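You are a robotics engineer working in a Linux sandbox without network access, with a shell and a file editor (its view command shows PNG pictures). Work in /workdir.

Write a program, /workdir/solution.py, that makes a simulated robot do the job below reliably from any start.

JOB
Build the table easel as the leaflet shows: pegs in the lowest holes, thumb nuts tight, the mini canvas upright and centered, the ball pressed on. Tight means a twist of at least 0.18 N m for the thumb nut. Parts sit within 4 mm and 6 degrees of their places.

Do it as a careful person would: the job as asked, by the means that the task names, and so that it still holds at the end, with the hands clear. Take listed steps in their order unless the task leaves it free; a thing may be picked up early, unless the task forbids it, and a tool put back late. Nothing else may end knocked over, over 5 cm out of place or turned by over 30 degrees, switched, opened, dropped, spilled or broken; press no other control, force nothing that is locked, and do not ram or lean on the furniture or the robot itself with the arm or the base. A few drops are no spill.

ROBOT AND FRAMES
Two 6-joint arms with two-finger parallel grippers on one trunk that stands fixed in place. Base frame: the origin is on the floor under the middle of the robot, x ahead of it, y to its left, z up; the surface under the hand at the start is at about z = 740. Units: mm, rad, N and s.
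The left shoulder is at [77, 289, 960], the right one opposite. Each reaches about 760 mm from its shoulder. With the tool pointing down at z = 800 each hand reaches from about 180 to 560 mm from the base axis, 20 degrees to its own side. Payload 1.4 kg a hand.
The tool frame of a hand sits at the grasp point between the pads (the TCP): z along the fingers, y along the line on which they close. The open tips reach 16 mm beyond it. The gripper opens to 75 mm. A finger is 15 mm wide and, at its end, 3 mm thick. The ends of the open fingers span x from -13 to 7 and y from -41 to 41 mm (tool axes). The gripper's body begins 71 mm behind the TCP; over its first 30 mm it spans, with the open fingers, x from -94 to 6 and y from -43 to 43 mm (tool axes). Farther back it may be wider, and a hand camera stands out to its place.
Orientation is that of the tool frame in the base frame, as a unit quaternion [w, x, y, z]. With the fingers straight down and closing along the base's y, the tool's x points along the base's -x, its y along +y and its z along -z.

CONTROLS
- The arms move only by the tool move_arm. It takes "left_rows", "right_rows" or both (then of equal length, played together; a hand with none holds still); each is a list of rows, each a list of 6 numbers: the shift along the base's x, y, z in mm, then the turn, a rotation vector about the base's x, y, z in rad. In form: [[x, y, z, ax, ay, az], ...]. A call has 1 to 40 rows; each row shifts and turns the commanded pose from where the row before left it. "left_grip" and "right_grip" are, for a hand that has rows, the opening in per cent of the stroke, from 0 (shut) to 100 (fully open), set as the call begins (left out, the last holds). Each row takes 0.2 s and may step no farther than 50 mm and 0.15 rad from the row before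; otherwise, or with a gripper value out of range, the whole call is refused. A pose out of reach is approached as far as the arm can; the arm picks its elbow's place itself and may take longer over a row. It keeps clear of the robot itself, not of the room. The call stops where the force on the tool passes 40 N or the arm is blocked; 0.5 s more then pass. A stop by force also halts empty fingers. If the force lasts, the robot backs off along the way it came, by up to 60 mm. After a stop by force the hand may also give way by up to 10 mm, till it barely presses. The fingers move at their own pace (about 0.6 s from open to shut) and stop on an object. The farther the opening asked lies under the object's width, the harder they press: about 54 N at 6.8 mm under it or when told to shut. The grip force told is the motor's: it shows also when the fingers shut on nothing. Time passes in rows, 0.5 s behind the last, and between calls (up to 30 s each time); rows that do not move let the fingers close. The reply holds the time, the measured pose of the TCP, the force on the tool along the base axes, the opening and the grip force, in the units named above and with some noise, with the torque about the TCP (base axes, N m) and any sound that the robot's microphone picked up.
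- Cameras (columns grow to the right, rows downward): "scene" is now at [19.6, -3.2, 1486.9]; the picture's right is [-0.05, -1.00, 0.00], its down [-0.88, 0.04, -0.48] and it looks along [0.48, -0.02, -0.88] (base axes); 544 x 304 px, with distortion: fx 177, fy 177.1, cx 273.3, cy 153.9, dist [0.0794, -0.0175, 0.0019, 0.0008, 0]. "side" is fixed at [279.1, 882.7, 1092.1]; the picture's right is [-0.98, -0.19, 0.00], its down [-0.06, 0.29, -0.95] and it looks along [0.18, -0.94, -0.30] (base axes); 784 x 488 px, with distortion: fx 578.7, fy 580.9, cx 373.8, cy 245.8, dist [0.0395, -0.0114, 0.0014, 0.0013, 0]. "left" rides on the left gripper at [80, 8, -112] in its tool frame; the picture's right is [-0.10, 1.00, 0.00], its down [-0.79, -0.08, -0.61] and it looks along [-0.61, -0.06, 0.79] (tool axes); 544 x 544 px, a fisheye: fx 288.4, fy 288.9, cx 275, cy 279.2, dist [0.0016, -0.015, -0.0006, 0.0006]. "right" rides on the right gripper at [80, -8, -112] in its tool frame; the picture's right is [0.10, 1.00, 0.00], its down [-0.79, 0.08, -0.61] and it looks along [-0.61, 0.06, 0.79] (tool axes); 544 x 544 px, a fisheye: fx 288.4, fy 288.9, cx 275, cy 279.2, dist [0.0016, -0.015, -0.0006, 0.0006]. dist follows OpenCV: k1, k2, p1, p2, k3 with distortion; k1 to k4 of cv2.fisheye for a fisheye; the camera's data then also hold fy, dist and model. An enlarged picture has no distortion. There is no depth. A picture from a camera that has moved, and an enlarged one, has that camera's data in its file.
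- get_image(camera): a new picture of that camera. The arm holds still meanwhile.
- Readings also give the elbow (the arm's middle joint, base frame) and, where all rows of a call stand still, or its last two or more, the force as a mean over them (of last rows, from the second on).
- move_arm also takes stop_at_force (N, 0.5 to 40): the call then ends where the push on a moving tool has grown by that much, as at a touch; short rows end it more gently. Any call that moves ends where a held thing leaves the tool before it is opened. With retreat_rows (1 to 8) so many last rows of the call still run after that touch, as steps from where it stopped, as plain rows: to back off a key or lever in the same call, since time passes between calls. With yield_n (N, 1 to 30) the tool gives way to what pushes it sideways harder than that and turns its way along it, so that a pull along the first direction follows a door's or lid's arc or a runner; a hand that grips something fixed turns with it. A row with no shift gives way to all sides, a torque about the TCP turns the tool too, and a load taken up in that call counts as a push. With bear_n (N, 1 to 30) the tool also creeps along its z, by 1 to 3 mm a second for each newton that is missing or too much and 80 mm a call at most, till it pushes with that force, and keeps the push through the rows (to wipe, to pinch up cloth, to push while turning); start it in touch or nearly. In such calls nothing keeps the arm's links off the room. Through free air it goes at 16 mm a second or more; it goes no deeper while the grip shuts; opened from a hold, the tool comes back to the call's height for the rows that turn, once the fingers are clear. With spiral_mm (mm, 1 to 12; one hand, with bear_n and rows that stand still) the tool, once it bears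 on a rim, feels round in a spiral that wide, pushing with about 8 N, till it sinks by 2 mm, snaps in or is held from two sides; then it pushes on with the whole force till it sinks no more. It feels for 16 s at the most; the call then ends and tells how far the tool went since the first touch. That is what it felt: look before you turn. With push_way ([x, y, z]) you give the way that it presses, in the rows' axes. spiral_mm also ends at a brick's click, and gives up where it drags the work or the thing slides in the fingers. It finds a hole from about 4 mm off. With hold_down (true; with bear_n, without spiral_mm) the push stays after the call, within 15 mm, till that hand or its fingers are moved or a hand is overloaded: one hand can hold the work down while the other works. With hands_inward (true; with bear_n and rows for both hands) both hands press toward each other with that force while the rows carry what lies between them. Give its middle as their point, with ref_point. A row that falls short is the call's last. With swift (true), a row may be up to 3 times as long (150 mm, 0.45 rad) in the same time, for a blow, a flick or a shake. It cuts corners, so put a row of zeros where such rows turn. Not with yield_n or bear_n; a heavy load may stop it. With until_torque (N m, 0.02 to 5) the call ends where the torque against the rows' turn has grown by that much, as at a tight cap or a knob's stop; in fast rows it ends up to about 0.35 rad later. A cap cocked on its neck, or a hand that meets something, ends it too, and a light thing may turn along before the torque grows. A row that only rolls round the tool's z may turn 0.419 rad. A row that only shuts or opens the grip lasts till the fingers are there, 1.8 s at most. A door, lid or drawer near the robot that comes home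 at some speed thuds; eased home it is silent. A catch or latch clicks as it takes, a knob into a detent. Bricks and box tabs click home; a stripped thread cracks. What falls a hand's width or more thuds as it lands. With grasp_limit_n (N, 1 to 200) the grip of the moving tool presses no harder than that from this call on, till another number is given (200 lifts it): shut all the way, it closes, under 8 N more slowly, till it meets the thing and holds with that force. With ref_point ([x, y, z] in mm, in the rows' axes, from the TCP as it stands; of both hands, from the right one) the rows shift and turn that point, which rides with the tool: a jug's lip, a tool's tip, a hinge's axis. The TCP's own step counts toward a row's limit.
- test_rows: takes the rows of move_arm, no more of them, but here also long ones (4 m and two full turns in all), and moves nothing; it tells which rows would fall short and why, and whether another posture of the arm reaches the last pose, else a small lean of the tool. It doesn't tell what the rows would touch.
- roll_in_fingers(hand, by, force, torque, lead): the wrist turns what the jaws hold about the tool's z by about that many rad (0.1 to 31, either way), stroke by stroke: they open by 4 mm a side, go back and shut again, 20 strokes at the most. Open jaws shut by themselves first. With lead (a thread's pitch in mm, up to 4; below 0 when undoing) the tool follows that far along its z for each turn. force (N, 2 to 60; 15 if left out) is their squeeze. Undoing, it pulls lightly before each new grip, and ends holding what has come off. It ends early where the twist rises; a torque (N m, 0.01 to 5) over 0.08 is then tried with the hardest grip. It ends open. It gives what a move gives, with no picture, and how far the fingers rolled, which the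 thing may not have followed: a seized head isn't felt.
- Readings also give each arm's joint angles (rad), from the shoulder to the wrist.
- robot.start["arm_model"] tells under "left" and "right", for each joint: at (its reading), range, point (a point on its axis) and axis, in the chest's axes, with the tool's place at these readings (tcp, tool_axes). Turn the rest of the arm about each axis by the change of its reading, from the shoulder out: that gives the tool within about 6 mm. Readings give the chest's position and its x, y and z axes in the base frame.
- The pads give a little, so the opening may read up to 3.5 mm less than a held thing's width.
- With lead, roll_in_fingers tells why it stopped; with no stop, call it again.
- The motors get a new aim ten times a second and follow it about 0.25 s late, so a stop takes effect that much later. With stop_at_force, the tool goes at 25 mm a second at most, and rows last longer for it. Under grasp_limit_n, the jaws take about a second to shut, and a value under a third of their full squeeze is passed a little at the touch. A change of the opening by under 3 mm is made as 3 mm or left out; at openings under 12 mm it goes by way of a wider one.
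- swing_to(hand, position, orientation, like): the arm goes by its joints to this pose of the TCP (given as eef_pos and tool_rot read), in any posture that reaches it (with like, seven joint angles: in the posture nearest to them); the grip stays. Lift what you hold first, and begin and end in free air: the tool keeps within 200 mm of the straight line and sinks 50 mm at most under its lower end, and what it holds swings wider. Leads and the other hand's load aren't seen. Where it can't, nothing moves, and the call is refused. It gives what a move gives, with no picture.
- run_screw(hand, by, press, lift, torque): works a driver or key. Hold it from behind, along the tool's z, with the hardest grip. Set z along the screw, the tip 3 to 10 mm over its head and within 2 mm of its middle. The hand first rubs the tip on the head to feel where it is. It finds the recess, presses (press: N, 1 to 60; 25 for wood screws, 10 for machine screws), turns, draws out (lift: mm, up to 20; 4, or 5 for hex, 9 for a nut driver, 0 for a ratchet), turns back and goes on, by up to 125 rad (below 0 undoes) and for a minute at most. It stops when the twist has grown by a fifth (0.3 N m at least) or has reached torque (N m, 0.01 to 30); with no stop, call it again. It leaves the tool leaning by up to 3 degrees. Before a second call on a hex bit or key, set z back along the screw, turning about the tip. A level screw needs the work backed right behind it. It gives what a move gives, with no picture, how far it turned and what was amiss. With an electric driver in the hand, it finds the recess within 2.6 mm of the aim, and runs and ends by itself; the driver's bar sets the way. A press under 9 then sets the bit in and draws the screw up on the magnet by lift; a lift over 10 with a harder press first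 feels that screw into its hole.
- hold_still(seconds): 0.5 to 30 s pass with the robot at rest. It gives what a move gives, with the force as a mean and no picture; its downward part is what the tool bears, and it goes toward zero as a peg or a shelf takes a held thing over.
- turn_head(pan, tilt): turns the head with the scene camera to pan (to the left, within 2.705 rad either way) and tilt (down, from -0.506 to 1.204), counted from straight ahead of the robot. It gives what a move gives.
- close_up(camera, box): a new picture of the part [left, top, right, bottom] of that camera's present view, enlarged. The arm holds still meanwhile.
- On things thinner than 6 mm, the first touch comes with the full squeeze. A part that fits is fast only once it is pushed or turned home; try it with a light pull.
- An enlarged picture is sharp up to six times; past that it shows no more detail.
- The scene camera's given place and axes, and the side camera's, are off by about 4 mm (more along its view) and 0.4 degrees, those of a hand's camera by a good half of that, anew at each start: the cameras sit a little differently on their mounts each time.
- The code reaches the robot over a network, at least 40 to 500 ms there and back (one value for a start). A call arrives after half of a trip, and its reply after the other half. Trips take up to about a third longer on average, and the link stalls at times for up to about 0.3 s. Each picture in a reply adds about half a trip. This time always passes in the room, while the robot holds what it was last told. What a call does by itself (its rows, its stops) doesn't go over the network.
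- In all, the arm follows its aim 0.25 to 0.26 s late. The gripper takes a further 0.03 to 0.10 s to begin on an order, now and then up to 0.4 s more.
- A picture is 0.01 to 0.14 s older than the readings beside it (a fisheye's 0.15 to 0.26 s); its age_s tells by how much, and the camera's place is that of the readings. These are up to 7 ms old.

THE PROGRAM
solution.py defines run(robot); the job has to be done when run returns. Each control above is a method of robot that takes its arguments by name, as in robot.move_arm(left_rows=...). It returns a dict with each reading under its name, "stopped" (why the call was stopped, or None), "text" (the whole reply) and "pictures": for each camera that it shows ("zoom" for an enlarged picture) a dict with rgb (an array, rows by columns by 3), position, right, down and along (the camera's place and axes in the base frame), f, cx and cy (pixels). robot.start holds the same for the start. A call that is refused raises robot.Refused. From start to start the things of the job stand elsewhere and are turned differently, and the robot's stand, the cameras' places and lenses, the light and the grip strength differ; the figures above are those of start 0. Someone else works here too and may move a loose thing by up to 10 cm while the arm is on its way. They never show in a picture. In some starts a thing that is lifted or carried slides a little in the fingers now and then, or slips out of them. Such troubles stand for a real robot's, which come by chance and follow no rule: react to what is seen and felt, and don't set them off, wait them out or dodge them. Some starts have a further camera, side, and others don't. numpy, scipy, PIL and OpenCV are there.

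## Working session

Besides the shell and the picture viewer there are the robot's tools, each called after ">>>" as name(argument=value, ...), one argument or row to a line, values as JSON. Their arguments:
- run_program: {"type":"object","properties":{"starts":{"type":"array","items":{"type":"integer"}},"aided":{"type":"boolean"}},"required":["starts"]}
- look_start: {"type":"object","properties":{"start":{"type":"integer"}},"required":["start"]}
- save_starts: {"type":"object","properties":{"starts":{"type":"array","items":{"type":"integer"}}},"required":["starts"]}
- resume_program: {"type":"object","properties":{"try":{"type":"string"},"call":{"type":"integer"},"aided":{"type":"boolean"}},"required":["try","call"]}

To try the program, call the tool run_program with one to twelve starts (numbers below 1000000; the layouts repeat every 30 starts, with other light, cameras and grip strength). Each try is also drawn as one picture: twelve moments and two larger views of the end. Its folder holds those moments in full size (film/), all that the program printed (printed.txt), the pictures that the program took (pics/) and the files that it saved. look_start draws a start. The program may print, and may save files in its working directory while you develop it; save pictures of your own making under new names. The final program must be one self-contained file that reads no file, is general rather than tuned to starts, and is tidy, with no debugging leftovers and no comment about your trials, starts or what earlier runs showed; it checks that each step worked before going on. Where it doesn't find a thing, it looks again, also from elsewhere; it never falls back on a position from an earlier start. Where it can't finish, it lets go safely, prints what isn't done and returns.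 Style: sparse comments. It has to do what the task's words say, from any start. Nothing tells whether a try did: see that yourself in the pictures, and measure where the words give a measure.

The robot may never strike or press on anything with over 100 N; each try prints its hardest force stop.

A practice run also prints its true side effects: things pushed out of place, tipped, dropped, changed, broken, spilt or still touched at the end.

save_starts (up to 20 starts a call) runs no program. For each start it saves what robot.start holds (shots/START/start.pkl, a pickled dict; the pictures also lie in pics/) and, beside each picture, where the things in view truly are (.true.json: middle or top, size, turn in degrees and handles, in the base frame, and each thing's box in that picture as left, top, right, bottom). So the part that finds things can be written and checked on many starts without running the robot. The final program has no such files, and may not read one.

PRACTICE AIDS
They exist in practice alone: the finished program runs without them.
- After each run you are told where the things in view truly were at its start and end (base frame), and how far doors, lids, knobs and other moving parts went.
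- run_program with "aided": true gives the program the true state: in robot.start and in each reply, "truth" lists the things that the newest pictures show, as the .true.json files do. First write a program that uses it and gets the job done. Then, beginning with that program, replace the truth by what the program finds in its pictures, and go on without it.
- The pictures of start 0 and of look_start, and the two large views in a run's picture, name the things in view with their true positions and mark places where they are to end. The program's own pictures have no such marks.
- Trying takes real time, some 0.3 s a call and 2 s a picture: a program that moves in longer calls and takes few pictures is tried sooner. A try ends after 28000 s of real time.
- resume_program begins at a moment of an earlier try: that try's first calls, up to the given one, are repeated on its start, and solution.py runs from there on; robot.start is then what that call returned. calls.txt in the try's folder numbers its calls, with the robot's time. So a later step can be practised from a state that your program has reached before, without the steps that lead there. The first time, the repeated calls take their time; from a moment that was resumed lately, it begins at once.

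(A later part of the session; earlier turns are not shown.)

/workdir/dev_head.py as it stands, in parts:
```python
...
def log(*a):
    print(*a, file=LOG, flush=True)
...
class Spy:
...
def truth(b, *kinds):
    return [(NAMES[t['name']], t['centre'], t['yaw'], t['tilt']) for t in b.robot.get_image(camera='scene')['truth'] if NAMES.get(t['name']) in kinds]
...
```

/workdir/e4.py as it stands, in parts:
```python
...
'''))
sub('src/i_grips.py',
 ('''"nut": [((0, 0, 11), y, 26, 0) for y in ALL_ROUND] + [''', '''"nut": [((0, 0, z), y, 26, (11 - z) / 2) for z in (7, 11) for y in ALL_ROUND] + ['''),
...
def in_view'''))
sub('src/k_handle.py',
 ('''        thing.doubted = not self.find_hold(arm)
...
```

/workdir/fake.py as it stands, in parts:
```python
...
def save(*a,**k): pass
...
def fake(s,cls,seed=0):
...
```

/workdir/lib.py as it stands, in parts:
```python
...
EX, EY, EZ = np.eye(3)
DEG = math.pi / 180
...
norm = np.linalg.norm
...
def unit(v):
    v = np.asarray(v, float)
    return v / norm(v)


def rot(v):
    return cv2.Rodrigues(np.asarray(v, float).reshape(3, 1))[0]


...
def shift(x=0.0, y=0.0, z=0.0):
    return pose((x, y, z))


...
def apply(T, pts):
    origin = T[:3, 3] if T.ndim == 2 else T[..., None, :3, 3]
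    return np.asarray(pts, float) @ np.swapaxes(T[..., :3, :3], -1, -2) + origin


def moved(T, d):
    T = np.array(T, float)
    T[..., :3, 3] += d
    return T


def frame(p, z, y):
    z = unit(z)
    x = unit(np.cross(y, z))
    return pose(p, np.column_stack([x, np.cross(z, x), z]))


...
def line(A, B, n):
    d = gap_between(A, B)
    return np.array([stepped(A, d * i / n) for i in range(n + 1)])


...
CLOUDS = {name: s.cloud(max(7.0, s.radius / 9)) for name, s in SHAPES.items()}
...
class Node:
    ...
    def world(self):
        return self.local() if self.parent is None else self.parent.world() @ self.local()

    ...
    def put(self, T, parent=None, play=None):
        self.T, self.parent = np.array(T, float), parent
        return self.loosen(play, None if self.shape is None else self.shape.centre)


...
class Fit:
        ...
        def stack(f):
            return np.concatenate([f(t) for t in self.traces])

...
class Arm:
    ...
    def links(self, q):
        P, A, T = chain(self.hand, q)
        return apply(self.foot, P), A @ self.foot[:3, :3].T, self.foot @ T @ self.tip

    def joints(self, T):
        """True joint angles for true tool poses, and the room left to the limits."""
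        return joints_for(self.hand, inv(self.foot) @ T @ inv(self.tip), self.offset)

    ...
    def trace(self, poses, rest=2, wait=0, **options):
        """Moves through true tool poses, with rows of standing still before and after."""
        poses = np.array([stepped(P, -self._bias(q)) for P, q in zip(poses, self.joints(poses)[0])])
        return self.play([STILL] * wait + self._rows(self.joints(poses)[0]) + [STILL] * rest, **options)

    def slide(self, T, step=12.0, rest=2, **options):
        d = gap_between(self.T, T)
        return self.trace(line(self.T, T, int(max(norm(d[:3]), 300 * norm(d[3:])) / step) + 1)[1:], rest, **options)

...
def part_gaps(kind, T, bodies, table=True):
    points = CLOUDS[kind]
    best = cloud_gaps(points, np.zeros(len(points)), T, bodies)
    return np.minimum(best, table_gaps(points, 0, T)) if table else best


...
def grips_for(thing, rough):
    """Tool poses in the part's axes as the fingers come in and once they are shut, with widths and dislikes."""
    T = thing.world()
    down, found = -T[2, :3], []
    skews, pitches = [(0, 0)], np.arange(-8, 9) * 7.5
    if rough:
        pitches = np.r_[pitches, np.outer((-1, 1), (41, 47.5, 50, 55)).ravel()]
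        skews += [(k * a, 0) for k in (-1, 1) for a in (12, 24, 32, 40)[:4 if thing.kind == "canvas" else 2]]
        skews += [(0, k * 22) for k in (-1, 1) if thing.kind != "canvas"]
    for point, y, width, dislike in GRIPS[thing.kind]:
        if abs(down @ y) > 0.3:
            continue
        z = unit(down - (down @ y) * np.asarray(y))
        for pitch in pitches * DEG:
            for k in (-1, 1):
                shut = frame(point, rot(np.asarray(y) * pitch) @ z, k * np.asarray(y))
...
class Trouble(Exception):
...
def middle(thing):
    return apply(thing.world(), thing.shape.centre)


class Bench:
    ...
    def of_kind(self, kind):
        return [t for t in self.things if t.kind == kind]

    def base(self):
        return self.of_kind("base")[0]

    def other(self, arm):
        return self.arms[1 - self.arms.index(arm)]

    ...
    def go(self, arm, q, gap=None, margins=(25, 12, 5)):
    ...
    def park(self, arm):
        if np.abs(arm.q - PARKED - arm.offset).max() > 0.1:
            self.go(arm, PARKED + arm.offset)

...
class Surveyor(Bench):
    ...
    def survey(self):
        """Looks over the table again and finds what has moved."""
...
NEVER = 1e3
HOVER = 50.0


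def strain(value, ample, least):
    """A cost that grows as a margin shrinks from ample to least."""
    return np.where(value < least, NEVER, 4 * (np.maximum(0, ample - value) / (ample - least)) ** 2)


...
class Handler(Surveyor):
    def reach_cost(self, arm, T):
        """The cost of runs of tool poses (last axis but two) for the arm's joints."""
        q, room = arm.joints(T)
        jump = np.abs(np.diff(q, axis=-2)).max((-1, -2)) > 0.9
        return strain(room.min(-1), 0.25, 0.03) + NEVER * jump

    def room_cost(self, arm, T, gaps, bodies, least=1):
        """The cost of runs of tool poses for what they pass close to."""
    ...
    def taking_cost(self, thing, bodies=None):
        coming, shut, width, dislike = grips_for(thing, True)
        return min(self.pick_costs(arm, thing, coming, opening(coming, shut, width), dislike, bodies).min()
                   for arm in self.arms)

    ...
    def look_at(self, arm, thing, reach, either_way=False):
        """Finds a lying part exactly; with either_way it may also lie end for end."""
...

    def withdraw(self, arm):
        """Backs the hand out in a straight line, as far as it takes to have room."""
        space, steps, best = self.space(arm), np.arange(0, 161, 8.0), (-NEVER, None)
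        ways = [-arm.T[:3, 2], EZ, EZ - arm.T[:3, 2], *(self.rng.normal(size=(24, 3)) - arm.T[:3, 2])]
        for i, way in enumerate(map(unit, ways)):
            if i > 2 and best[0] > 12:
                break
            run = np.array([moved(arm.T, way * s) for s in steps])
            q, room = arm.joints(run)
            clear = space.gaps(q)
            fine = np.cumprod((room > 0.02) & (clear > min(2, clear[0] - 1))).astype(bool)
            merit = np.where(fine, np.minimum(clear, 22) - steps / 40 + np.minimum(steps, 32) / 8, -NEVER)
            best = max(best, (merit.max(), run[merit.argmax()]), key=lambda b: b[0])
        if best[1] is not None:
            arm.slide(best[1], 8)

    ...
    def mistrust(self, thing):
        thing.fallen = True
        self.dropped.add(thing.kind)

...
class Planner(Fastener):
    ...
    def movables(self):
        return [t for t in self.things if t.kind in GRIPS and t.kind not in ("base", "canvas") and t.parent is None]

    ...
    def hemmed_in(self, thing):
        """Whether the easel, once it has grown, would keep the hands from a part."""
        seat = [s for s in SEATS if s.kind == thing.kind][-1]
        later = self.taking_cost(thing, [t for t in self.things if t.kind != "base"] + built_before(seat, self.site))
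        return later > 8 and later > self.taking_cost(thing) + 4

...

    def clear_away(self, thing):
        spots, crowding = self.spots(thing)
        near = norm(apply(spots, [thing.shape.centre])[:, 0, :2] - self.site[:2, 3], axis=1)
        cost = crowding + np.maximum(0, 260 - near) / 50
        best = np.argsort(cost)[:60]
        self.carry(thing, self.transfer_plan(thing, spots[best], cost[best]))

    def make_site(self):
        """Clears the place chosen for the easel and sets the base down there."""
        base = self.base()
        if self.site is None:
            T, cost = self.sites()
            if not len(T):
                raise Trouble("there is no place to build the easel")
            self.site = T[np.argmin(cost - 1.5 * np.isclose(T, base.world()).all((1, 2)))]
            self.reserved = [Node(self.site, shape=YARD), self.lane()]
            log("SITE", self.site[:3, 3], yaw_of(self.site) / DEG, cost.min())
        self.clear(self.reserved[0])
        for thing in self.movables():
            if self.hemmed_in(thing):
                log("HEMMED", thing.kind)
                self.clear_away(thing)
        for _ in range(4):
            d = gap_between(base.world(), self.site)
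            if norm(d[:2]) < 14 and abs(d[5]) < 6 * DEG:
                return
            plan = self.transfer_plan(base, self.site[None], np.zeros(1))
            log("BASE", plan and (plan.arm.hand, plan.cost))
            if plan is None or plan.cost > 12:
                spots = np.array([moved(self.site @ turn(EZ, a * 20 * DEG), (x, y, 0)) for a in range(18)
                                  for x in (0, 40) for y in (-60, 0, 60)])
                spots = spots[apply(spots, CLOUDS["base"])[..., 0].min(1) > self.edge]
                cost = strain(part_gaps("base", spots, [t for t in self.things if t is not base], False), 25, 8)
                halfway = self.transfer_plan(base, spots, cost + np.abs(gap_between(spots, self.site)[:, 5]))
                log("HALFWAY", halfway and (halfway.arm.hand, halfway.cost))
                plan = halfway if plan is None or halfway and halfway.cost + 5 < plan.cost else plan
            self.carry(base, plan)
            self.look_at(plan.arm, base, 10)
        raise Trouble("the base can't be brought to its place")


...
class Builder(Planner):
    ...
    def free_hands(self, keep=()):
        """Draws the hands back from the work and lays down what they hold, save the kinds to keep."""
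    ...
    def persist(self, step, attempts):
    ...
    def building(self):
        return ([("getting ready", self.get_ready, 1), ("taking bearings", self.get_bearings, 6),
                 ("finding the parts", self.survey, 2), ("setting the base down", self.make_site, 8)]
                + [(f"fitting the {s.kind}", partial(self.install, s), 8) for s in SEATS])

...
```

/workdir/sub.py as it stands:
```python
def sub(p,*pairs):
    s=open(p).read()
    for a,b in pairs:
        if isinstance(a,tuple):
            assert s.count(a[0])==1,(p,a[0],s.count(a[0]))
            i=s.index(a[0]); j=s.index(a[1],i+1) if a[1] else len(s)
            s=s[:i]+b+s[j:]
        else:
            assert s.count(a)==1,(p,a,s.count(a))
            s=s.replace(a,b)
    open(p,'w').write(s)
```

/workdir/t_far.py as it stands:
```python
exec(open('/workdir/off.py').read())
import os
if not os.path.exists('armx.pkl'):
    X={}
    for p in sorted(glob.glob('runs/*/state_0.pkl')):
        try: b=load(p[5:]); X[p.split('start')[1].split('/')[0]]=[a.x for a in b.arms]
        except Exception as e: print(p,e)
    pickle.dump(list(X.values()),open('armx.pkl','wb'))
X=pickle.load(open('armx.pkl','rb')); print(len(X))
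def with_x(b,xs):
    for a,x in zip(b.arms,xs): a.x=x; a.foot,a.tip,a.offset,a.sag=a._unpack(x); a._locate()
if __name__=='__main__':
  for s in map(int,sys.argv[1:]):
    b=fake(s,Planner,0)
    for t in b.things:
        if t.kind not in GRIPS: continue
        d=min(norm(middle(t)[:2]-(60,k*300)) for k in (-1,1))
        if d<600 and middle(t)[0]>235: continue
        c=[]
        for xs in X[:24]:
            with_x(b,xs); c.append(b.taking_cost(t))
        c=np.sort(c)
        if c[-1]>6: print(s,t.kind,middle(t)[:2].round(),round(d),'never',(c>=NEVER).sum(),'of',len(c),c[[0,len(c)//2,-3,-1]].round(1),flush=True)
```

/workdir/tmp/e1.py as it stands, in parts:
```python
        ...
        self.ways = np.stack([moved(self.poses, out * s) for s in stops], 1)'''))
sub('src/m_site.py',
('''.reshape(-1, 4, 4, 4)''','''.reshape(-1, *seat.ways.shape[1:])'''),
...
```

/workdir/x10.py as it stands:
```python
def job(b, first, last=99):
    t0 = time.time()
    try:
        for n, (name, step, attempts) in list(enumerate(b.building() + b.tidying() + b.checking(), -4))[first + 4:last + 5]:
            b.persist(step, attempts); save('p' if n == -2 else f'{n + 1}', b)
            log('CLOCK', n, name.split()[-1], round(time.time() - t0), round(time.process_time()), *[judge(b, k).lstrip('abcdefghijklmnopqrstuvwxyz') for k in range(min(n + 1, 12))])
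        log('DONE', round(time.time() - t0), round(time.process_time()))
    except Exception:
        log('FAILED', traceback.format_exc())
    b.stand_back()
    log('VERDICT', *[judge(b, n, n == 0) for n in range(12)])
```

```bash
cd /workdir && cat > /tmp/e.py <<'EOF'
from sub import sub
sub('src/k_handle.py',
 ('''HOVER = 50.0
''','''HOVER = 50.0
# How far beyond the top of a round part the fingertips go, to bear on its far side when they drag it.
OVERREACH = dict(ball=14, peg=6)
'''),
 ('''    def withdraw(self, arm):
''','''    def out_of_reach(self, thing):
        return thing.kind != "canvas" and self.taking_cost(thing, [thing]) > 22

    def drag_plan(self, thing):
        """The arm, the pose of its shut fingertips on top of a far part, and a free shift that brings the part near."""
        T, cloud = thing.world(), apply(thing.world(), CLOUDS[thing.kind])
        top = cloud[cloud[:, 2] > cloud[:, 2].max() - 1].mean(0)
        rolls = thing.kind == "peg" and abs(T[2, 2]) < 0.5
        ways = [k * T[:3, 2] for k in (-1, 1)] if rolls else [rot(EZ * a * 15 * DEG) @ EX for a in range(24)]
        shifts = np.array([unit(way * (1, 1, 0)) * length for way in ways for length in (30, 50, 75)])
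        bodies = [t for t in self.things if t is not thing] + self.fixtures
        clear = np.array([part_gaps(thing.kind, line(T, moved(T, d), 5), bodies, False) for d in shifts])
        roots = np.array([arm.links(arm.q)[0][0] for arm in self.arms])
        left = norm((top + shifts[:, None] - roots)[..., :2], axis=-1).min(1)
        cost = left / 10 + strain(np.minimum(clear[:, -1], clear.min(1) + np.maximum(0, 8 - clear[:, 0])), 25, 5)
        plans = []
        for arm, root in zip(self.arms, roots):
            outs = [rot(EZ * a * DEG) @ unit((top - root) * (1, 1, 0)) for a in (-20, 0, 20)]
            touches = np.array([frame(top + OVERREACH.get(thing.kind, 0) * out, math.tan(p * DEG) * out - EZ, k * EZ)
                                for out in outs for p in (35, 43, 50, 55) for k in (-1, 1)]) @ shift(z=-16)
            for i in np.argsort(cost)[:8]:
                stops = (40 * EZ, 0 * EZ, shifts[i] / 2, shifts[i], shifts[i] + 40 * EZ)
                runs = np.stack([moved(touches, d) for d in stops], 1)
                total = (cost[i] + self.reach_cost(arm, runs) + self.room_cost(arm, runs, np.zeros(len(runs)), bodies)
                         + 4 * touches[:, 2, 2] + self.rng.uniform(0, 0.5, len(runs)))
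                plans.append((total.min(), arm, touches[total.argmin()], shifts[i]))
        best = min(plans, key=lambda p: p[0])
        if best[0] >= NEVER:
            raise Trouble(f"the {thing.kind} is out of reach")
        return best[1:]

    def drag(self, thing):
        """Presses on a part that is too far away to be gripped, and draws it over the table."""
        arm, touch, d = self.drag_plan(thing)
        log("DRAG", thing.kind, arm.hand, touch[:3, 3], touch[:3, 2], d)
        touch = moved(touch, -middle(thing))
        self.park(self.other(arm))
        self.go(arm, arm.joints(moved(touch, middle(thing) + 40 * EZ))[0], 0)
        self.look_at(arm, thing, 14)
        arm.slide(moved(touch, middle(thing) + 15 * EZ), trust=0.4)
        self.look_at(arm, thing, 5)
        pressed = moved(touch, middle(thing) - 14 * EZ)
        corners = (arm.T, pressed, moved(pressed, d), moved(pressed, d + 54 * EZ))
        arm.trace(np.concatenate([line(a, b, 12)[1:] for a, b in zip(corners, corners[1:])]), trust=0, stop_at_force=25)
        log("dragged", arm.stopped, arm.force)
        thing.put(moved(thing.world(), d))
        if thing.kind in OVERREACH:
            self.mistrust(thing)
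        self.look_at(arm, thing, 22)

    def withdraw(self, arm):
'''))
sub('src/i_grips.py',
 ('for a in (12, 24, 32, 40)[:4 if thing.kind == "canvas" else 2]]','for a in (12, 24, 32, 40, 47)[:5 if thing.kind == "canvas" else 2]]'),
 ('(41, 47.5, 50, 55)','(41, 47.5, 50, 52, 55)'))
sub('src/m_site.py',
 ('''    def clear_away(self, thing):
        spots''','''    def bring_near(self, thing):
        for _ in range(3):
            if self.out_of_reach(thing):
                self.drag(thing)

    def clear_away(self, thing):
        self.bring_near(thing)
        spots'''),
 ('''        base = self.base()
        if self.site is None:
''','''        base = self.base()
        for thing in self.movables():
            self.bring_near(thing)
        if self.site is None:
'''))
EOF
PYTHONPATH=. python /tmp/e.py; cat src/[a-y]_*.py > lib.py
cat > t_drag.py <<'EOF'
exec(open('/workdir/t_far.py').read().split("if __name__")[0])
for s,kind in ((24,'ledge'),(24,'peg'),(28,'peg'),(1,'clamp'),(22,'ball'),(22,'nut')):
    b=fake(s,Planner,0); t=max(b.of_kind(kind),key=lambda t:min(norm(middle(t)[:2]-(60,k*300)) for k in (-1,1))); T=t.world()
    for xs in X[:8]:
        with_x(b,xs); t.put(T); c0=b.taking_cost(t,[t]); t0=time.time()
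        try:
            arm,touch,d=b.drag_plan(t); dt=time.time()-t0; t.put(moved(T,d))
            print(s,kind,round(c0,1),arm.hand,'pitch',round(math.acos(-touch[2,2])/DEG),d,round(arm.joints(touch)[1],2),'->',round(b.taking_cost(t),1),round(dt,1),flush=True)
        except Trouble as e: print(s,kind,round(c0,1),e)
EOF
python t_drag.py; python t_far.py 1 2 28 22 24
```

```text
27
24 ledge 1000.0 left pitch 50 [-50.   0.   0.] 0.29 -> 1000.0 0.4
24 ledge 1000.0 left pitch 43 [-43.3  25.    0. ] 0.18 -> 1000.0 0.4
24 ledge 1000.0 left pitch 55 [-53.03  53.03   0.  ] 0.17 -> 1000.0 0.4
24 ledge 1000.0 left pitch 55 [-53.03  53.03   0.  ] 0.16 -> 1000.0 0.4
24 ledge 1000.0 left pitch 50 [-50.   0.   0.] 0.22 -> 1000.0 0.4
24 ledge 1000.0 left pitch 55 [-53.03  53.03   0.  ] 0.16 -> 1000.0 0.4
24 ledge 1000.0 left pitch 50 [-53.03  53.03   0.  ] 0.25 -> 9.3 0.4
24 ledge 1000.0 left pitch 55 [-37.5   64.95   0.  ] 0.26 -> 1000.0 0.3
24 peg 5.7 right pitch 43 [-24.24  43.73  -0.  ] 0.25 -> 5.7 0.2
24 peg 5.7 right pitch 43 [-24.24  43.73  -0.  ] 0.29 -> 5.6 0.3
24 peg 1000.0 right pitch 50 [-24.24  43.73  -0.  ] 0.24 -> 7.3 0.3
24 peg 5.7 right pitch 43 [-24.24  43.73  -0.  ] 0.23 -> 5.7 0.3
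24 peg 5.9 right pitch 43 [-24.24  43.73  -0.  ] 0.21 -> 5.8 0.3
24 peg 5.6 right pitch 43 [-24.24  43.73  -0.  ] 0.27 -> 5.6 0.3
24 peg 5.7 right pitch 43 [-24.24  43.73  -0.  ] 0.31 -> 5.6 0.3
24 peg 5.6 right pitch 43 [-24.24  43.73  -0.  ] 0.2 -> 5.6 0.3
28 peg 11.0 right pitch 50 [-74.71   6.54  -0.  ] 0.22 -> 2.7 0.3
28 peg 9.9 right pitch 50 [-74.71   6.54  -0.  ] 0.28 -> 2.6 0.3
28 peg 1000.0 right pitch 55 [-74.71   6.54  -0.  ] 0.17 -> 4.6 0.3
28 peg 1000.0 right pitch 50 [-74.71   6.54  -0.  ] 0.26 -> 2.8 0.3
28 peg 1000.0 right pitch 55 [-74.71   6.54  -0.  ] 0.3 -> 3.7 0.3
28 peg 8.3 right pitch 50 [-74.71   6.54  -0.  ] 0.33 -> 2.4 0.2
28 peg 9.2 right pitch 50 [-74.71   6.54  -0.  ] 0.29 -> 2.4 0.2
28 peg 8.3 right pitch 43 [-74.71   6.54  -0.  ] 0.2 -> 2.4 0.3
1 clamp 2.4 left pitch 50 [-15.   -25.98   0.  ] 0.17 -> 11.3 0.6
1 clamp 2.0 left pitch 50 [-15.   -25.98   0.  ] 0.2 -> 10.6 0.6
1 clamp 1.8 left pitch 50 [-15.   -25.98   0.  ] 0.25 -> 9.4 0.6
1 clamp 1.9 left pitch 50 [-15.   -25.98   0.  ] 0.21 -> 10.3 0.6
1 clamp 3.7 left pitch 50 [-15.   -25.98   0.  ] 0.11 -> 1000.0 0.6
1 clamp 1.9 left pitch 50 [-15.   -25.98   0.  ] 0.24 -> 9.8 0.5
1 clamp 1.1 left pitch 43 [-15.   -25.98   0.  ] 0.21 -> 6.2 0.6
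1 clamp 5.8 right pitch 55 [-15.   -25.98   0.  ] 0.07 -> 1000.0 0.7
22 ball 4.6 left pitch 50 [-72.44  19.41   0.  ] 0.22 -> 1.1 0.2
22 ball 3.6 left pitch 50 [-72.44  19.41   0.  ] 0.26 -> 1.1 0.3
22 ball 2.4 left pitch 50 [-72.44  19.41   0.  ] 0.23 -> 1.1 0.3
22 ball 3.0 left pitch 50 [-72.44  19.41   0.  ] 0.25 -> 1.1 0.3
22 ball 7.7 left pitch 55 [-72.44  19.41   0.  ] 0.27 -> 1.1 0.3
22 ball 2.7 left pitch 50 [-72.44  19.41   0.  ] 0.29 -> 1.1 0.3
22 ball 1.3 left pitch 43 [-72.44  19.41   0.  ] 0.27 -> 0.9 0.3
22 ball 1000.0 left pitch 55 [-72.44  19.41   0.  ] 0.27 -> 1.2 0.3
22 nut 1.2 right pitch 43 [-72.44 -19.41   0.  ] 0.32 -> 1.0 0.5
22 nut 1.2 right pitch 43 [-72.44 -19.41   0.  ] 0.26 -> 1.0 0.6
22 nut 7.7 right pitch 50 [-37.5  -64.95   0.  ] 0.27 -> 1.1 0.5
22 nut 1.3 right pitch 43 [-37.5  -64.95   0.  ] 0.32 -> 1.0 0.5
22 nut 1.7 right pitch 43 [-37.5  -64.95   0.  ] 0.26 -> 1.0 0.6
22 nut 1.1 right pitch 35 [-72.44 -19.41   0.  ] 0.23 -> 0.9 0.5
22 nut 1.2 right pitch 43 [-72.44 -19.41   0.  ] 0.37 -> 1.0 0.5
22 nut 1.1 right pitch 35 [-37.5  -64.95   0.  ] 0.23 -> 1.0 0.5
27
1 canvas [738. 366.] 681 never 0 of 24 [ 8.   9.2  9.5 12.1]
1 clamp [723.  56.] 706 never 7 of 24 [   7.7   24.3 1000.  1000. ]
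1 ball [ 729. -206.] 676 never 0 of 24 [1.4 3.2 5.4 7.5]
2 canvas [721. 381.] 666 never 0 of 24 [ 8.   8.2  9.4 10.5]
28 peg [697. -34.] 690 never 15 of 24 [   8.3 1000.  1000.  1000. ]
28 canvas [696. 527.] 675 never 0 of 24 [ 8.   9.4  9.5 12.6]
22 nut [693. -57.] 678 never 0 of 24 [1.2 1.9 3.9 8.9]
22 ball [713.  85.] 687 never 2 of 24 [   1.3    3.     8.3 1000. ]
24 peg [703. -92.] 676 never 1 of 24 [   9.8   10.2   11.2 1000. ]
24 ledge [725. 152.] 681 never 24 of 24 [1000. 1000. 1000. 1000.]
24 canvas [711. 424.] 663 never 0 of 24 [5.6 6.4 7.4 8.9]
```

```bash
cd /workdir && cat > /tmp/e.py <<'EOF'
from sub import sub
sub('src/k_handle.py',
 (('''        best = min(plans, key=lambda p: p[0])
        if best[0] >= NEVER:''','''        log("DRAG"'''),'''        return min(plans, key=lambda p: p[0])

    def bring_near(self, thing):
        for _ in range(4):
            if not self.out_of_reach(thing):
                return
            cost, *plan = self.drag_plan(thing)
            if cost >= NEVER:
                return
            self.drag(thing, *plan)

    def drag(self, thing, arm, touch, d):
        """Presses on a part that is too far away to be gripped, and draws it over the table."""
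'''),
 ('"""The arm, the pose of its shut fingertips on top of a far part, and a free shift that brings the part near."""','"""The cost, the arm, its pose with shut fingertips on a far part, and a free shift that brings the part near."""'))
sub('src/m_site.py',
 (('    def bring_near','    def clear_away'),''),
 ('''        for thing in self.movables():
            self.bring_near(thing)
        if self.site is None:
''','''        if self.site is None:
            for thing in self.movables():
                self.bring_near(thing)
'''),
 ('''        self.clear(self.reserved[0])
        for thing in self.movables():
            if self.hemmed_in(thing):
                log("HEMMED", thing.kind)
                self.clear_away(thing)
        for _ in range(4):
''','''        self.clear(self.reserved[0])
        self.free_parts()
        self.move_base()
        self.free_parts()

    def free_parts(self):
        for thing in self.movables():
            self.bring_near(thing)
            if self.hemmed_in(thing):
                log("HEMMED", thing.kind)
                self.clear_away(thing)

    def move_base(self):
        base = self.base()
        for _ in range(4):
'''))
EOF
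PYTHONPATH=. python /tmp/e.py; cat src/[a-y]_*.py > lib.py
cat > x18.py <<'EOF'
def run(robot):
    b = Builder(Spy(robot))
    for name, step, n in b.building()[:3]: b.persist(step, n)
    save('p', b)
    far = lambda t: min(norm(middle(t)[:2] - (60, k * 300)) for k in (-1, 1))
    for _ in range(5):
        try:
            thing = max(b.movables(), key=far)
            log('BEFORE', thing.kind, far(thing), b.taking_cost(thing, [thing]), truth(b, thing.kind))
            cost, *plan = b.drag_plan(thing); log('cost', cost)
            try: b.drag(thing, *plan)
            finally:
                b.park(plan[0]); log('AFTER', middle(thing), truth(b, thing.kind))
        except Trouble as e:
            log('TROUBLE', e); b.free_hands(); b.survey()
EOF
./build.sh x10.py x18.py; python final.py
```

```text
3015 solution.py
long 1918 121 """The cost, the arm, its pose with shut fingertips on a far part, and
undefined set()
unused globals [] ['numpy']
unused attrs set()
2867 lines
```

>>> run_program(
  starts=[24,22,28,1],
  aided=true,
)

```text
start 24: the program ran to its end; ended at 317 s after 114 calls; force stops 0; side effects: none; picture: runs/059_start24/film.png
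truly, at the start (base frame, mm): easel base middle [496.0, 146.0, 764.0], turned -163.0 degrees; easel upright middle [458.0, 436.0, 748.0], turned -9.0 degrees; ledge peg middle [703.0, -92.0, 747.0], turned 29.0 degrees; easel upright middle [561.0, 399.0, 748.0], turned 14.0 degrees; ledge peg middle [569.0, -5.0, 747.0], turned -40.0 degrees; canvas ledge middle [725.0, 152.0, 750.0], turned -92.0 degrees; cross rail middle [442.0, -75.0, 748.0], turned 58.0 degrees; easel mast middle [384.0, 447.0, 746.0], turned 6.0 degrees; mini canvas middle [711.0, 424.0, 821.0], turned -52.0 degrees; canvas clamp middle [554.0, -183.0, 753.0], turned -149.0 degrees; thumb nut middle [659.0, -173.0, 747.0], turned -153.0 degrees; thumb nut middle [644.0, -2.0, 747.0], turned 156.0 degrees; mast ball middle [516.0, -284.0, 751.0], turned 156.0 degrees; peg holder middle [410.0, -250.0, 755.0], turned -90.0 degrees
truly, at the end (base frame, mm): easel base middle [496.0, 146.0, 764.0], turned -163.0 degrees; easel upright middle [458.0, 436.0, 748.0], turned -9.0 degrees; ledge peg middle [672.0, -110.0, 747.0], turned -16.0 degrees; easel upright middle [561.0, 399.0, 748.0], turned 14.0 degrees; ledge peg middle [569.0, -5.0, 747.0], turned -40.0 degrees; canvas ledge middle [673.0, 194.0, 750.0], turned -92.0 degrees; cross rail middle [442.0, -75.0, 748.0], turned 58.0 degrees; easel mast middle [384.0, 447.0, 746.0], turned 6.0 degrees; mini canvas middle [711.0, 424.0, 821.0], turned -52.0 degrees; canvas clamp middle [554.0, -183.0, 753.0], turned -149.0 degrees; thumb nut middle [740.0, -187.0, 747.0], turned -73.0 degrees; thumb nut middle [575.0, -43.0, 747.0], turned 165.0 degrees; mast ball middle [516.0, -284.0, 751.0], turned 156.0 degrees; peg holder middle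 [410.0, -250.0, 755.0], turned -90.0 degrees; wine charm box middle [430.0, -690.0, 753.0], turned -82.0 degrees

start 22: the program ran to its end; ended at 321 s after 135 calls; force stops 0; side effects: none; picture: runs/059_start22/film.png
truly, at the start (base frame, mm): easel base middle [472.0, 182.0, 764.0], turned -122.0 degrees; easel upright middle [459.0, 501.0, 748.0], turned 7.0 degrees; ledge peg middle [334.0, 6.0, 747.0], turned -130.0 degrees; easel upright middle [505.0, 481.0, 748.0], turned 0.0 degrees; ledge peg middle [479.0, -153.0, 747.0], turned 10.0 degrees; canvas ledge middle [514.0, -7.0, 750.0], turned 178.0 degrees; cross rail middle [472.0, -85.0, 748.0], turned 173.0 degrees; easel mast middle [374.0, 505.0, 746.0], turned -3.0 degrees; mini canvas middle [641.0, 468.0, 821.0], turned -129.0 degrees; canvas clamp middle [550.0, -233.0, 753.0], turned 2.0 degrees; thumb nut middle [693.0, -57.0, 747.0], turned -12.0 degrees; thumb nut middle [611.0, -111.0, 747.0], turned -49.0 degrees; mast ball middle [713.0, 85.0, 751.0], turned 81.0 degrees; peg holder middle [410.0, -200.0, 755.0], turned -90.0 degrees; wine charm box middle [430.0, -640.0, 753.0], turned -82.0 degrees; varnish jar middle [430.0, -740.0, 760.0], turned -90.0 degrees
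truly, at the end (base frame, mm): easel base middle [472.0, 182.0, 764.0], turned -122.0 degrees; easel upright middle [459.0, 501.0, 748.0], turned 7.0 degrees; ledge peg middle [334.0, 6.0, 747.0], turned -130.0 degrees; easel upright middle [505.0, 481.0, 748.0], turned 0.0 degrees; ledge peg middle [479.0, -153.0, 747.0], turned 10.0 degrees; canvas ledge middle [514.0, -7.0, 750.0], turned 178.0 degrees; cross rail middle [472.0, -85.0, 748.0], turned 173.0 degrees; easel mast middle [374.0, 505.0, 746.0], turned -3.0 degrees; mini canvas middle [641.0, 468.0, 821.0], turned -129.0 degrees; canvas clamp middle [550.0, -233.0, 753.0], turned 2.0 degrees; thumb nut middle [696.0, -48.0, 747.0], turned 10.0 degrees; thumb nut middle [607.0, -112.0, 747.0], turned -48.0 degrees; mast ball middle [690.0, 105.0, 752.0], turned 28.0 degrees; wine charm box middle [430.0, -640.0, 753.0], turned -82.0 degrees; varnish jar middle [430.0, -740.0, 760.0], turned -90.0 degrees

start 28: the program ran to its end; ended at 336 s after 141 calls; force stops 0; side effects: none; picture: runs/059_start28/film.png
truly, at the start (base frame, mm): easel base middle [566.0, 212.0, 764.0], turned -102.0 degrees; easel upright middle [464.0, 542.0, 748.0], turned 2.0 degrees; ledge peg middle [671.0, -166.0, 747.0], turned 44.0 degrees; easel upright middle [513.0, 503.0, 748.0], turned -4.0 degrees; ledge peg middle [697.0, -34.0, 747.0], turned 85.0 degrees; canvas ledge middle [530.0, 37.0, 750.0], turned 0.0 degrees; cross rail middle [368.0, 70.0, 748.0], turned 91.0 degrees; easel mast middle [394.0, 456.0, 746.0], turned -11.0 degrees; mini canvas middle [696.0, 527.0, 821.0], turned -73.0 degrees; canvas clamp middle [475.0, -86.0, 753.0], turned -96.0 degrees; thumb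 nut middle [614.0, -69.0, 747.0], turned 144.0 degrees; thumb nut middle [503.0, -159.0, 747.0], turned -39.0 degrees; mast ball middle [384.0, 291.0, 751.0], turned 166.0 degrees; peg holder middle [410.0, -150.0, 755.0], turned -90.0 degrees; wine charm box middle [430.0, -590.0, 753.0], turned -82.0 degrees; varnish jar middle [430.0, -690.0, 760.0], turned -90.0 degrees
truly, at the end (base frame, mm): easel base middle [566.0, 212.0, 764.0], turned -102.0 degrees; easel upright middle [464.0, 542.0, 748.0], turned 2.0 degrees; ledge peg middle [630.0, -150.0, 747.0], turned 41.0 degrees; easel upright middle [513.0, 503.0, 748.0], turned -4.0 degrees; ledge peg middle [603.0, -50.0, 747.0], turned -92.0 degrees; canvas ledge middle [530.0, 37.0, 750.0], turned 0.0 degrees; cross rail middle [368.0, 70.0, 748.0], turned 91.0 degrees; easel mast middle [394.0, 456.0, 746.0], turned -11.0 degrees; mini canvas middle [696.0, 527.0, 821.0], turned -73.0 degrees; canvas clamp middle [475.0, -86.0, 753.0], turned -96.0 degrees; thumb nut middle [614.0, -70.0, 747.0], turned 145.0 degrees; thumb nut middle [503.0, -159.0, 747.0], turned -39.0 degrees; mast ball middle [384.0, 291.0, 751.0], turned 166.0 degrees; wine charm box middle [430.0, -590.0, 753.0], turned -82.0 degrees; varnish jar middle [430.0, -690.0, 760.0], turned -90.0 degrees; brush box middle [540.0, -630.0, 751.0], turned -92.0 degrees

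start 1: the program ran to its end; ended at 352 s after 134 calls; force stops 0; side effects: none; picture: runs/059_start1/film.png
truly, at the start (base frame, mm): easel base middle [551.0, 133.0, 764.0], turned 5.0 degrees; easel upright middle [566.0, 399.0, 748.0], turned -11.0 degrees; ledge peg middle [392.0, -389.0, 747.0], turned -2.0 degrees; easel upright middle [451.0, 337.0, 748.0], turned 12.0 degrees; ledge peg middle [378.0, 53.0, 747.0], turned -51.0 degrees; canvas ledge middle [574.0, -83.0, 750.0], turned 20.0 degrees; cross rail middle [549.0, -243.0, 748.0], turned 17.0 degrees; easel mast middle [378.0, 291.0, 746.0], turned 0.0 degrees; mini canvas middle [738.0, 366.0, 821.0], turned -99.0 degrees; canvas clamp middle [723.0, 56.0, 753.0], turned -112.0 degrees; thumb nut middle [494.0, -326.0, 747.0], turned -168.0 degrees; thumb nut middle [420.0, -159.0, 747.0], turned 130.0 degrees; mast ball middle [729.0, -206.0, 751.0], turned -16.0 degrees; peg holder middle [410.0, -300.0, 755.0], turned -90.0 degrees
truly, at the end (base frame, mm): easel base middle [551.0, 133.0, 764.0], turned 5.0 degrees; easel upright middle [566.0, 399.0, 748.0], turned -11.0 degrees; ledge peg middle [392.0, -389.0, 747.0], turned -2.0 degrees; easel upright middle [451.0, 337.0, 748.0], turned 12.0 degrees; ledge peg middle [378.0, 53.0, 747.0], turned -51.0 degrees; canvas ledge middle [574.0, -83.0, 750.0], turned 20.0 degrees; cross rail middle [549.0, -243.0, 748.0], turned 17.0 degrees; easel mast middle [378.0, 291.0, 746.0], turned 0.0 degrees; mini canvas middle [738.0, 366.0, 821.0], turned -99.0 degrees; canvas clamp middle [703.0, 40.0, 753.0], turned -112.0 degrees; thumb nut middle [494.0, -326.0, 747.0], turned -168.0 degrees; thumb nut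 middle [420.0, -159.0, 747.0], turned 130.0 degrees; mast ball middle [729.0, -206.0, 751.0], turned -16.0 degrees; peg holder middle [410.0, -300.0, 755.0], turned -90.0 degrees
```

```bash
cd /workdir && for d in runs/058_*; do echo $d; sed -n '/SAVED p/,$p' $d/log.txt | grep -E "BEFORE|AFTER|DRAG|dragged|TROUBLE|#|cost" | cut -c1-220; done
```

```text
runs/058_*sed: can't read runs/058_*/log.txt: No such file or directory
```

```bash
cd /workdir && for d in runs/059_*; do echo $d; sed -n '/SAVED p/,$p' $d/log.txt | grep -E "SAVED|BEFORE|AFTER|DRAG|dragged|TROUBLE|#|cost" | cut -c1-200; done
```

```text
runs/059_start1
SAVED p call 53
BEFORE clamp 705.6601069573366 1.1479688548562577 [('clamp', [723.0, 56.0, 753.0], -112.0, 0)]
cost 66.15443431335677
DRAG clamp left [710.21  54.17 778.7 ] [ 0.64 -0.24 -0.73] [-15.   -25.98   0.  ]
dragged None [-2.56  1.28 -1.21]
AFTER [705.01  31.81 753.5 ] [('clamp', [704.0, 37.0, 753.0], -113.0, 0)]
BEFORE clamp 698.5405710344978 0.9075712110370514 [('clamp', [704.0, 37.0, 753.0], -113.0, 0)]
cost 66.28662276363586
DRAG clamp left [691.91  31.43 776.18] [ 0.82 -0.04 -0.57] [ 7.76 28.98  0.  ]
dragged None [ 4.63 -2.82 -2.36]
AFTER [710.74  59.87 753.5 ] [('clamp', [704.0, 38.0, 753.0], -112.0, 0)]
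TROUBLE the clamp isn't where it was
BEFORE clamp 694.4272956928588 0.9075712110370514 [('clamp', [704.0, 38.0, 753.0], -112.0, 0)]
cost 66.48076787584131
DRAG clamp left [689.05  33.15 777.28] [ 0.77 -0.04 -0.64] [ 7.76 28.98  0.  ]
dragged None [ 2.5  -1.72 -2.27]
AFTER [711.04  60.71 753.5 ] [('clamp', [704.0, 39.0, 753.0], -112.0, 0)]
TROUBLE the clamp isn't where it was
BEFORE clamp 694.0206910536206 0.8964839536628727 [('clamp', [704.0, 39.0, 753.0], -112.0, 0)]
cost 66.55367607564058
DRAG clamp left [694.51  39.68 780.11] [ 0.42 -0.39 -0.82] [19.41 72.44  0.  ]
AFTER [707.09  31.23 753.5 ] [('clamp', [704.0, 39.0, 753.0], -112.0, 0)]
TROUBLE the clamp isn't where it was
BEFORE clamp 694.0654040201937 0.8978375002353133 [('clamp', [704.0, 39.0, 753.0], -112.0, 0)]
cost 66.21125823598429
DRAG clamp left [689.04  34.06 777.28] [ 0.77 -0.04 -0.64] [ 7.76 28.98  0.  ]
dragged None [-0.41  0.51 -1.51]
AFTER [711.38  61.42 753.5 ] [('clamp', [703.0, 40.0, 753.0], -112.0, 0)]
TROUBLE the clamp isn't where it was
runs/059_start22
SAVED p call 52
BEFORE ball 695.255954820171 2.783152815653853 [('ball', [713.0, 85.0, 751.0], 81.0, 0)]
cost 58.923472413628126
DRAG ball left [723.9   86.37 773.28] [ 0.73 -0.24 -0.64] [-64.95  37.5    0.  ]
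dragged None [ 2.5  -1.33 -1.89]
AFTER [655.13 124.2  751.5 ] [('ball', [690.0, 105.0, 752.0], 28.0, 134)]
TROUBLE the ball isn't where it was
BEFORE nut 686.2017439880834 4.639308907532265 [('nut', [693.0, -57.0, 747.0], -12.0, 0), ('nut', [611.0, -111.0, 747.0], -49.0, 0)]
cost 61.318042136600354
DRAG nut right [693.23 -62.67 765.26] [ 0.52  0.44 -0.73] [-72.44 -19.41   0.  ]
dragged None [ 3.38  1.58 -2.02]
AFTER [628.05 -76.72 747.  ] [('nut', [696.0, -55.0, 747.0], -9.0, 0), ('nut', [611.0, -111.0, 747.0], -49.0, 0)]
TROUBLE the nut isn't where it was
BEFORE nut 689.0506501721878 6.592447353756443 [('nut', [696.0, -55.0, 747.0], -9.0, 0), ('nut', [611.0, -111.0, 747.0], -49.0, 0)]
cost 61.215718473415365
DRAG nut right [695.34 -60.19 765.26] [ 0.52  0.44 -0.73] [-72.44 -19.41   0.  ]
dragged None [ 1.2   0.61 -2.16]
AFTER [630.77 -75.16 747.  ] [('nut', [696.0, -52.0, 747.0], -6.0, 0), ('nut', [611.0, -111.0, 747.0], -49.0, 0)]
TROUBLE the nut isn't where it was
BEFORE nut 690.6692836808228 7.156745741387396 [('nut', [696.0, -52.0, 747.0], -6.0, 0), ('nut', [611.0, -111.0, 747.0], -49.0, 0)]
cost 60.92979694146153
DRAG nut right [696.15 -57.77 765.26] [ 0.52  0.44 -0.73] [-72.44 -19.41   0.  ]
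dragged None [-0.03 -0.43 -0.99]
AFTER [630.99 -71.05 747.  ] [('nut', [698.0, -50.0, 747.0], -7.0, 0), ('nut', [611.0, -111.0, 747.0], -49.0, 0)]
TROUBLE the nut isn't where it was
BEFORE nut 693.0488569932911 7.937122625874109 [('nut', [698.0, -50.0, 747.0], -7.0, 0), ('nut', [611.0, -111.0, 747.0], -49.0, 0)]
cost 61.50576996373525
DRAG nut right [694.48 -52.33 763.84] [ 0.72  0.27 -0.64] [-72.44 -19.41   0.  ]
dragged None [ 3.22  0.97 -1.92]
AFTER [632.71 -68.25 747.  ] [('nut', [696.0, -48.0, 747.0], 10.0, 0), ('nut', [607.0, -112.0, 747.0], -48.0, 0)]
TROUBLE the nut isn't where it was
runs/059_start24
SAVED p call 52
BEFORE ledge 676.0976844417193 1000.0 [('ledge', [725.0, 152.0, 750.0], -92.0, 0)]
cost 60.80752373065567
DRAG ledge left [720.69 146.59 771.66] [ 0.66 -0.15 -0.73] [-53.03  53.03   0.  ]
dragged None [ 1.91  0.06 -2.35]
AFTER [665.92 190.99 750.  ] [('ledge', [673.0, 194.0, 750.0], -92.0, 0)]
BEFORE peg 671.3859473296573 5.723561473091238 [('peg', [703.0, -92.0, 747.0], 29.0, 90), ('peg', [569.0, -5.0, 747.0], -40.0, 90)]
cost 64.06413429920504
DRAG peg right [ 699.88 -105.31  765.73] [ 0.65  0.2  -0.73] [-22.54  44.63   0.  ]
dragged None [ 4.78  2.42 -2.01]
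AFTER [670.02 -58.75 747.04] [('peg', [675.0, -57.0, 747.0], -164.0, 90), ('peg', [569.0, -5.0, 747.0], -40.0, 90)]
BEFORE peg 655.9903279929465 5.502301944840179 [('peg', [675.0, -57.0, 747.0], -164.0, 90), ('peg', [569.0, -5.0, 747.0], -40.0, 90)]
cost 62.72184282149405
DRAG peg right [669.24 -72.3  765.73] [ 0.64  0.24 -0.73] [  8.39 -28.8   -0.  ]
dragged None [ 1.16  0.65 -1.95]
AFTER [672.16 -84.65 747.04] [('peg', [678.0, -84.0, 747.0], -176.0, 90), ('peg', [569.0, -5.0, 747.0], -40.0, 90)]
BEFORE nut 650.268439142496 1.1034176480579725 [('nut', [659.0, -173.0, 747.0], -153.0, 0), ('nut', [644.0, -2.0, 747.0], 156.0, 0)]
cost 55.03001032170669
DRAG nut left [631.16   0.36 766.66] [ 0.51 -0.27 -0.82] [-53.03 -53.03   0.  ]
dragged None [ 0.57 -0.28 -1.59]
AFTER [584.64 -56.23 747.  ] [('nut', [659.0, -173.0, 747.0], -153.0, 0), ('nut', [575.0, -43.0, 747.0], 165.0, 0)]
TROUBLE the nut isn't where it was
BEFORE peg 649.9608626203475 5.502301944840179 [('peg', [678.0, -84.0, 747.0], -176.0, 90), ('peg', [569.0, -5.0, 747.0], -40.0, 90)]
cost 61.12544766096656
DRAG peg right [671.65 -99.3  767.14] [ 0.54  0.18 -0.82] [  1.47 -29.96  -0.  ]
dragged None [ 2.5   0.98 -1.65]
AFTER [ 673.98 -116.53  747.04] [('peg', [672.0, -110.0, 747.0], -16.0, 90), ('peg', [569.0, -5.0, 747.0], -40.0, 90)]
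TROUBLE the peg isn't where it was
runs/059_start28
SAVED p call 56
BEFORE peg 691.0980459203299 7.619990087154677 [('peg', [671.0, -166.0, 747.0], 44.0, 90), ('peg', [697.0, -34.0, 747.0], 85.0, 90)]
cost 59.193194258214746
DRAG peg right [705.38 -34.88 765.73] [ 0.49  0.47 -0.73] [-74.77   5.82   0.  ]
dragged None [ 1.19  0.34 -2.01]
AFTER [622.16 -25.68 747.04] [('peg', [671.0, -166.0, 747.0], 44.0, 90), ('peg', [660.0, -50.0, 747.0], 94.0, 90)]
TROUBLE the peg isn't where it was
BEFORE peg 650.8212452625244 2.5023019448401786 [('peg', [671.0, -166.0, 747.0], 44.0, 90), ('peg', [660.0, -50.0, 747.0], 94.0, 90)]
cost 65.06185907841443
DRAG peg right [667.59 -47.93 765.73] [ 0.62  0.27 -0.73] [29.91  2.37 -0.  ]
dragged None [ 4.04  1.28 -1.68]
AFTER [689.55 -45.34 747.04] [('peg', [671.0, -166.0, 747.0], 44.0, 90), ('peg', [653.0, -45.0, 747.0], 80.0, 90)]
TROUBLE the peg isn't where it was
BEFORE peg 646.7879237490748 2.59971572272882 [('peg', [671.0, -166.0, 747.0], 44.0, 90), ('peg', [653.0, -45.0, 747.0], 80.0, 90)]
cost 56.62908612591568
DRAG peg right [662.4  -44.85 767.14] [ 0.52  0.23 -0.82] [-73.91  12.73   0.  ]
dragged None [ 1.79  1.47 -1.52]
AFTER [578.77 -30.05 747.04] [('peg', [671.0, -166.0, 747.0], 44.0, 90), ('peg', [603.0, -50.0, 747.0], -92.0, 90)]
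TROUBLE the peg isn't where it was
BEFORE peg 626.987315504265 5.216235634417091 [('peg', [671.0, -166.0, 747.0], 44.0, 90), ('peg', [603.0, -50.0, 747.0], -92.0, 90)]
cost 55.79246016642675
DRAG peg right [ 677.72 -172.82  767.14] [ 0.56  0.12 -0.82] [-52.15  53.9    0.  ]
dragged None [ 1.11  0.27 -1.36]
AFTER [ 618.27 -110.72  747.04] [('peg', [643.0, -154.0, 747.0], 34.0, 90), ('peg', [603.0, -50.0, 747.0], -92.0, 90)]
TROUBLE the peg isn't where it was
BEFORE peg 603.5790667963537 4.802799686164886 [('peg', [643.0, -154.0, 747.0], 34.0, 90), ('peg', [603.0, -50.0, 747.0], -92.0, 90)]
cost 54.92541280776584
DRAG peg right [ 649.36 -163.11  767.14] [ 0.47  0.32 -0.82] [-16.34  25.16   0.  ]
dragged None [ 1.67  0.87 -2.03]
AFTER [ 625.96 -127.08  747.04] [('peg', [630.0, -150.0, 747.0], 41.0, 90), ('peg', [603.0, -50.0, 747.0], -92.0, 90)]
TROUBLE the peg isn't where it was
```

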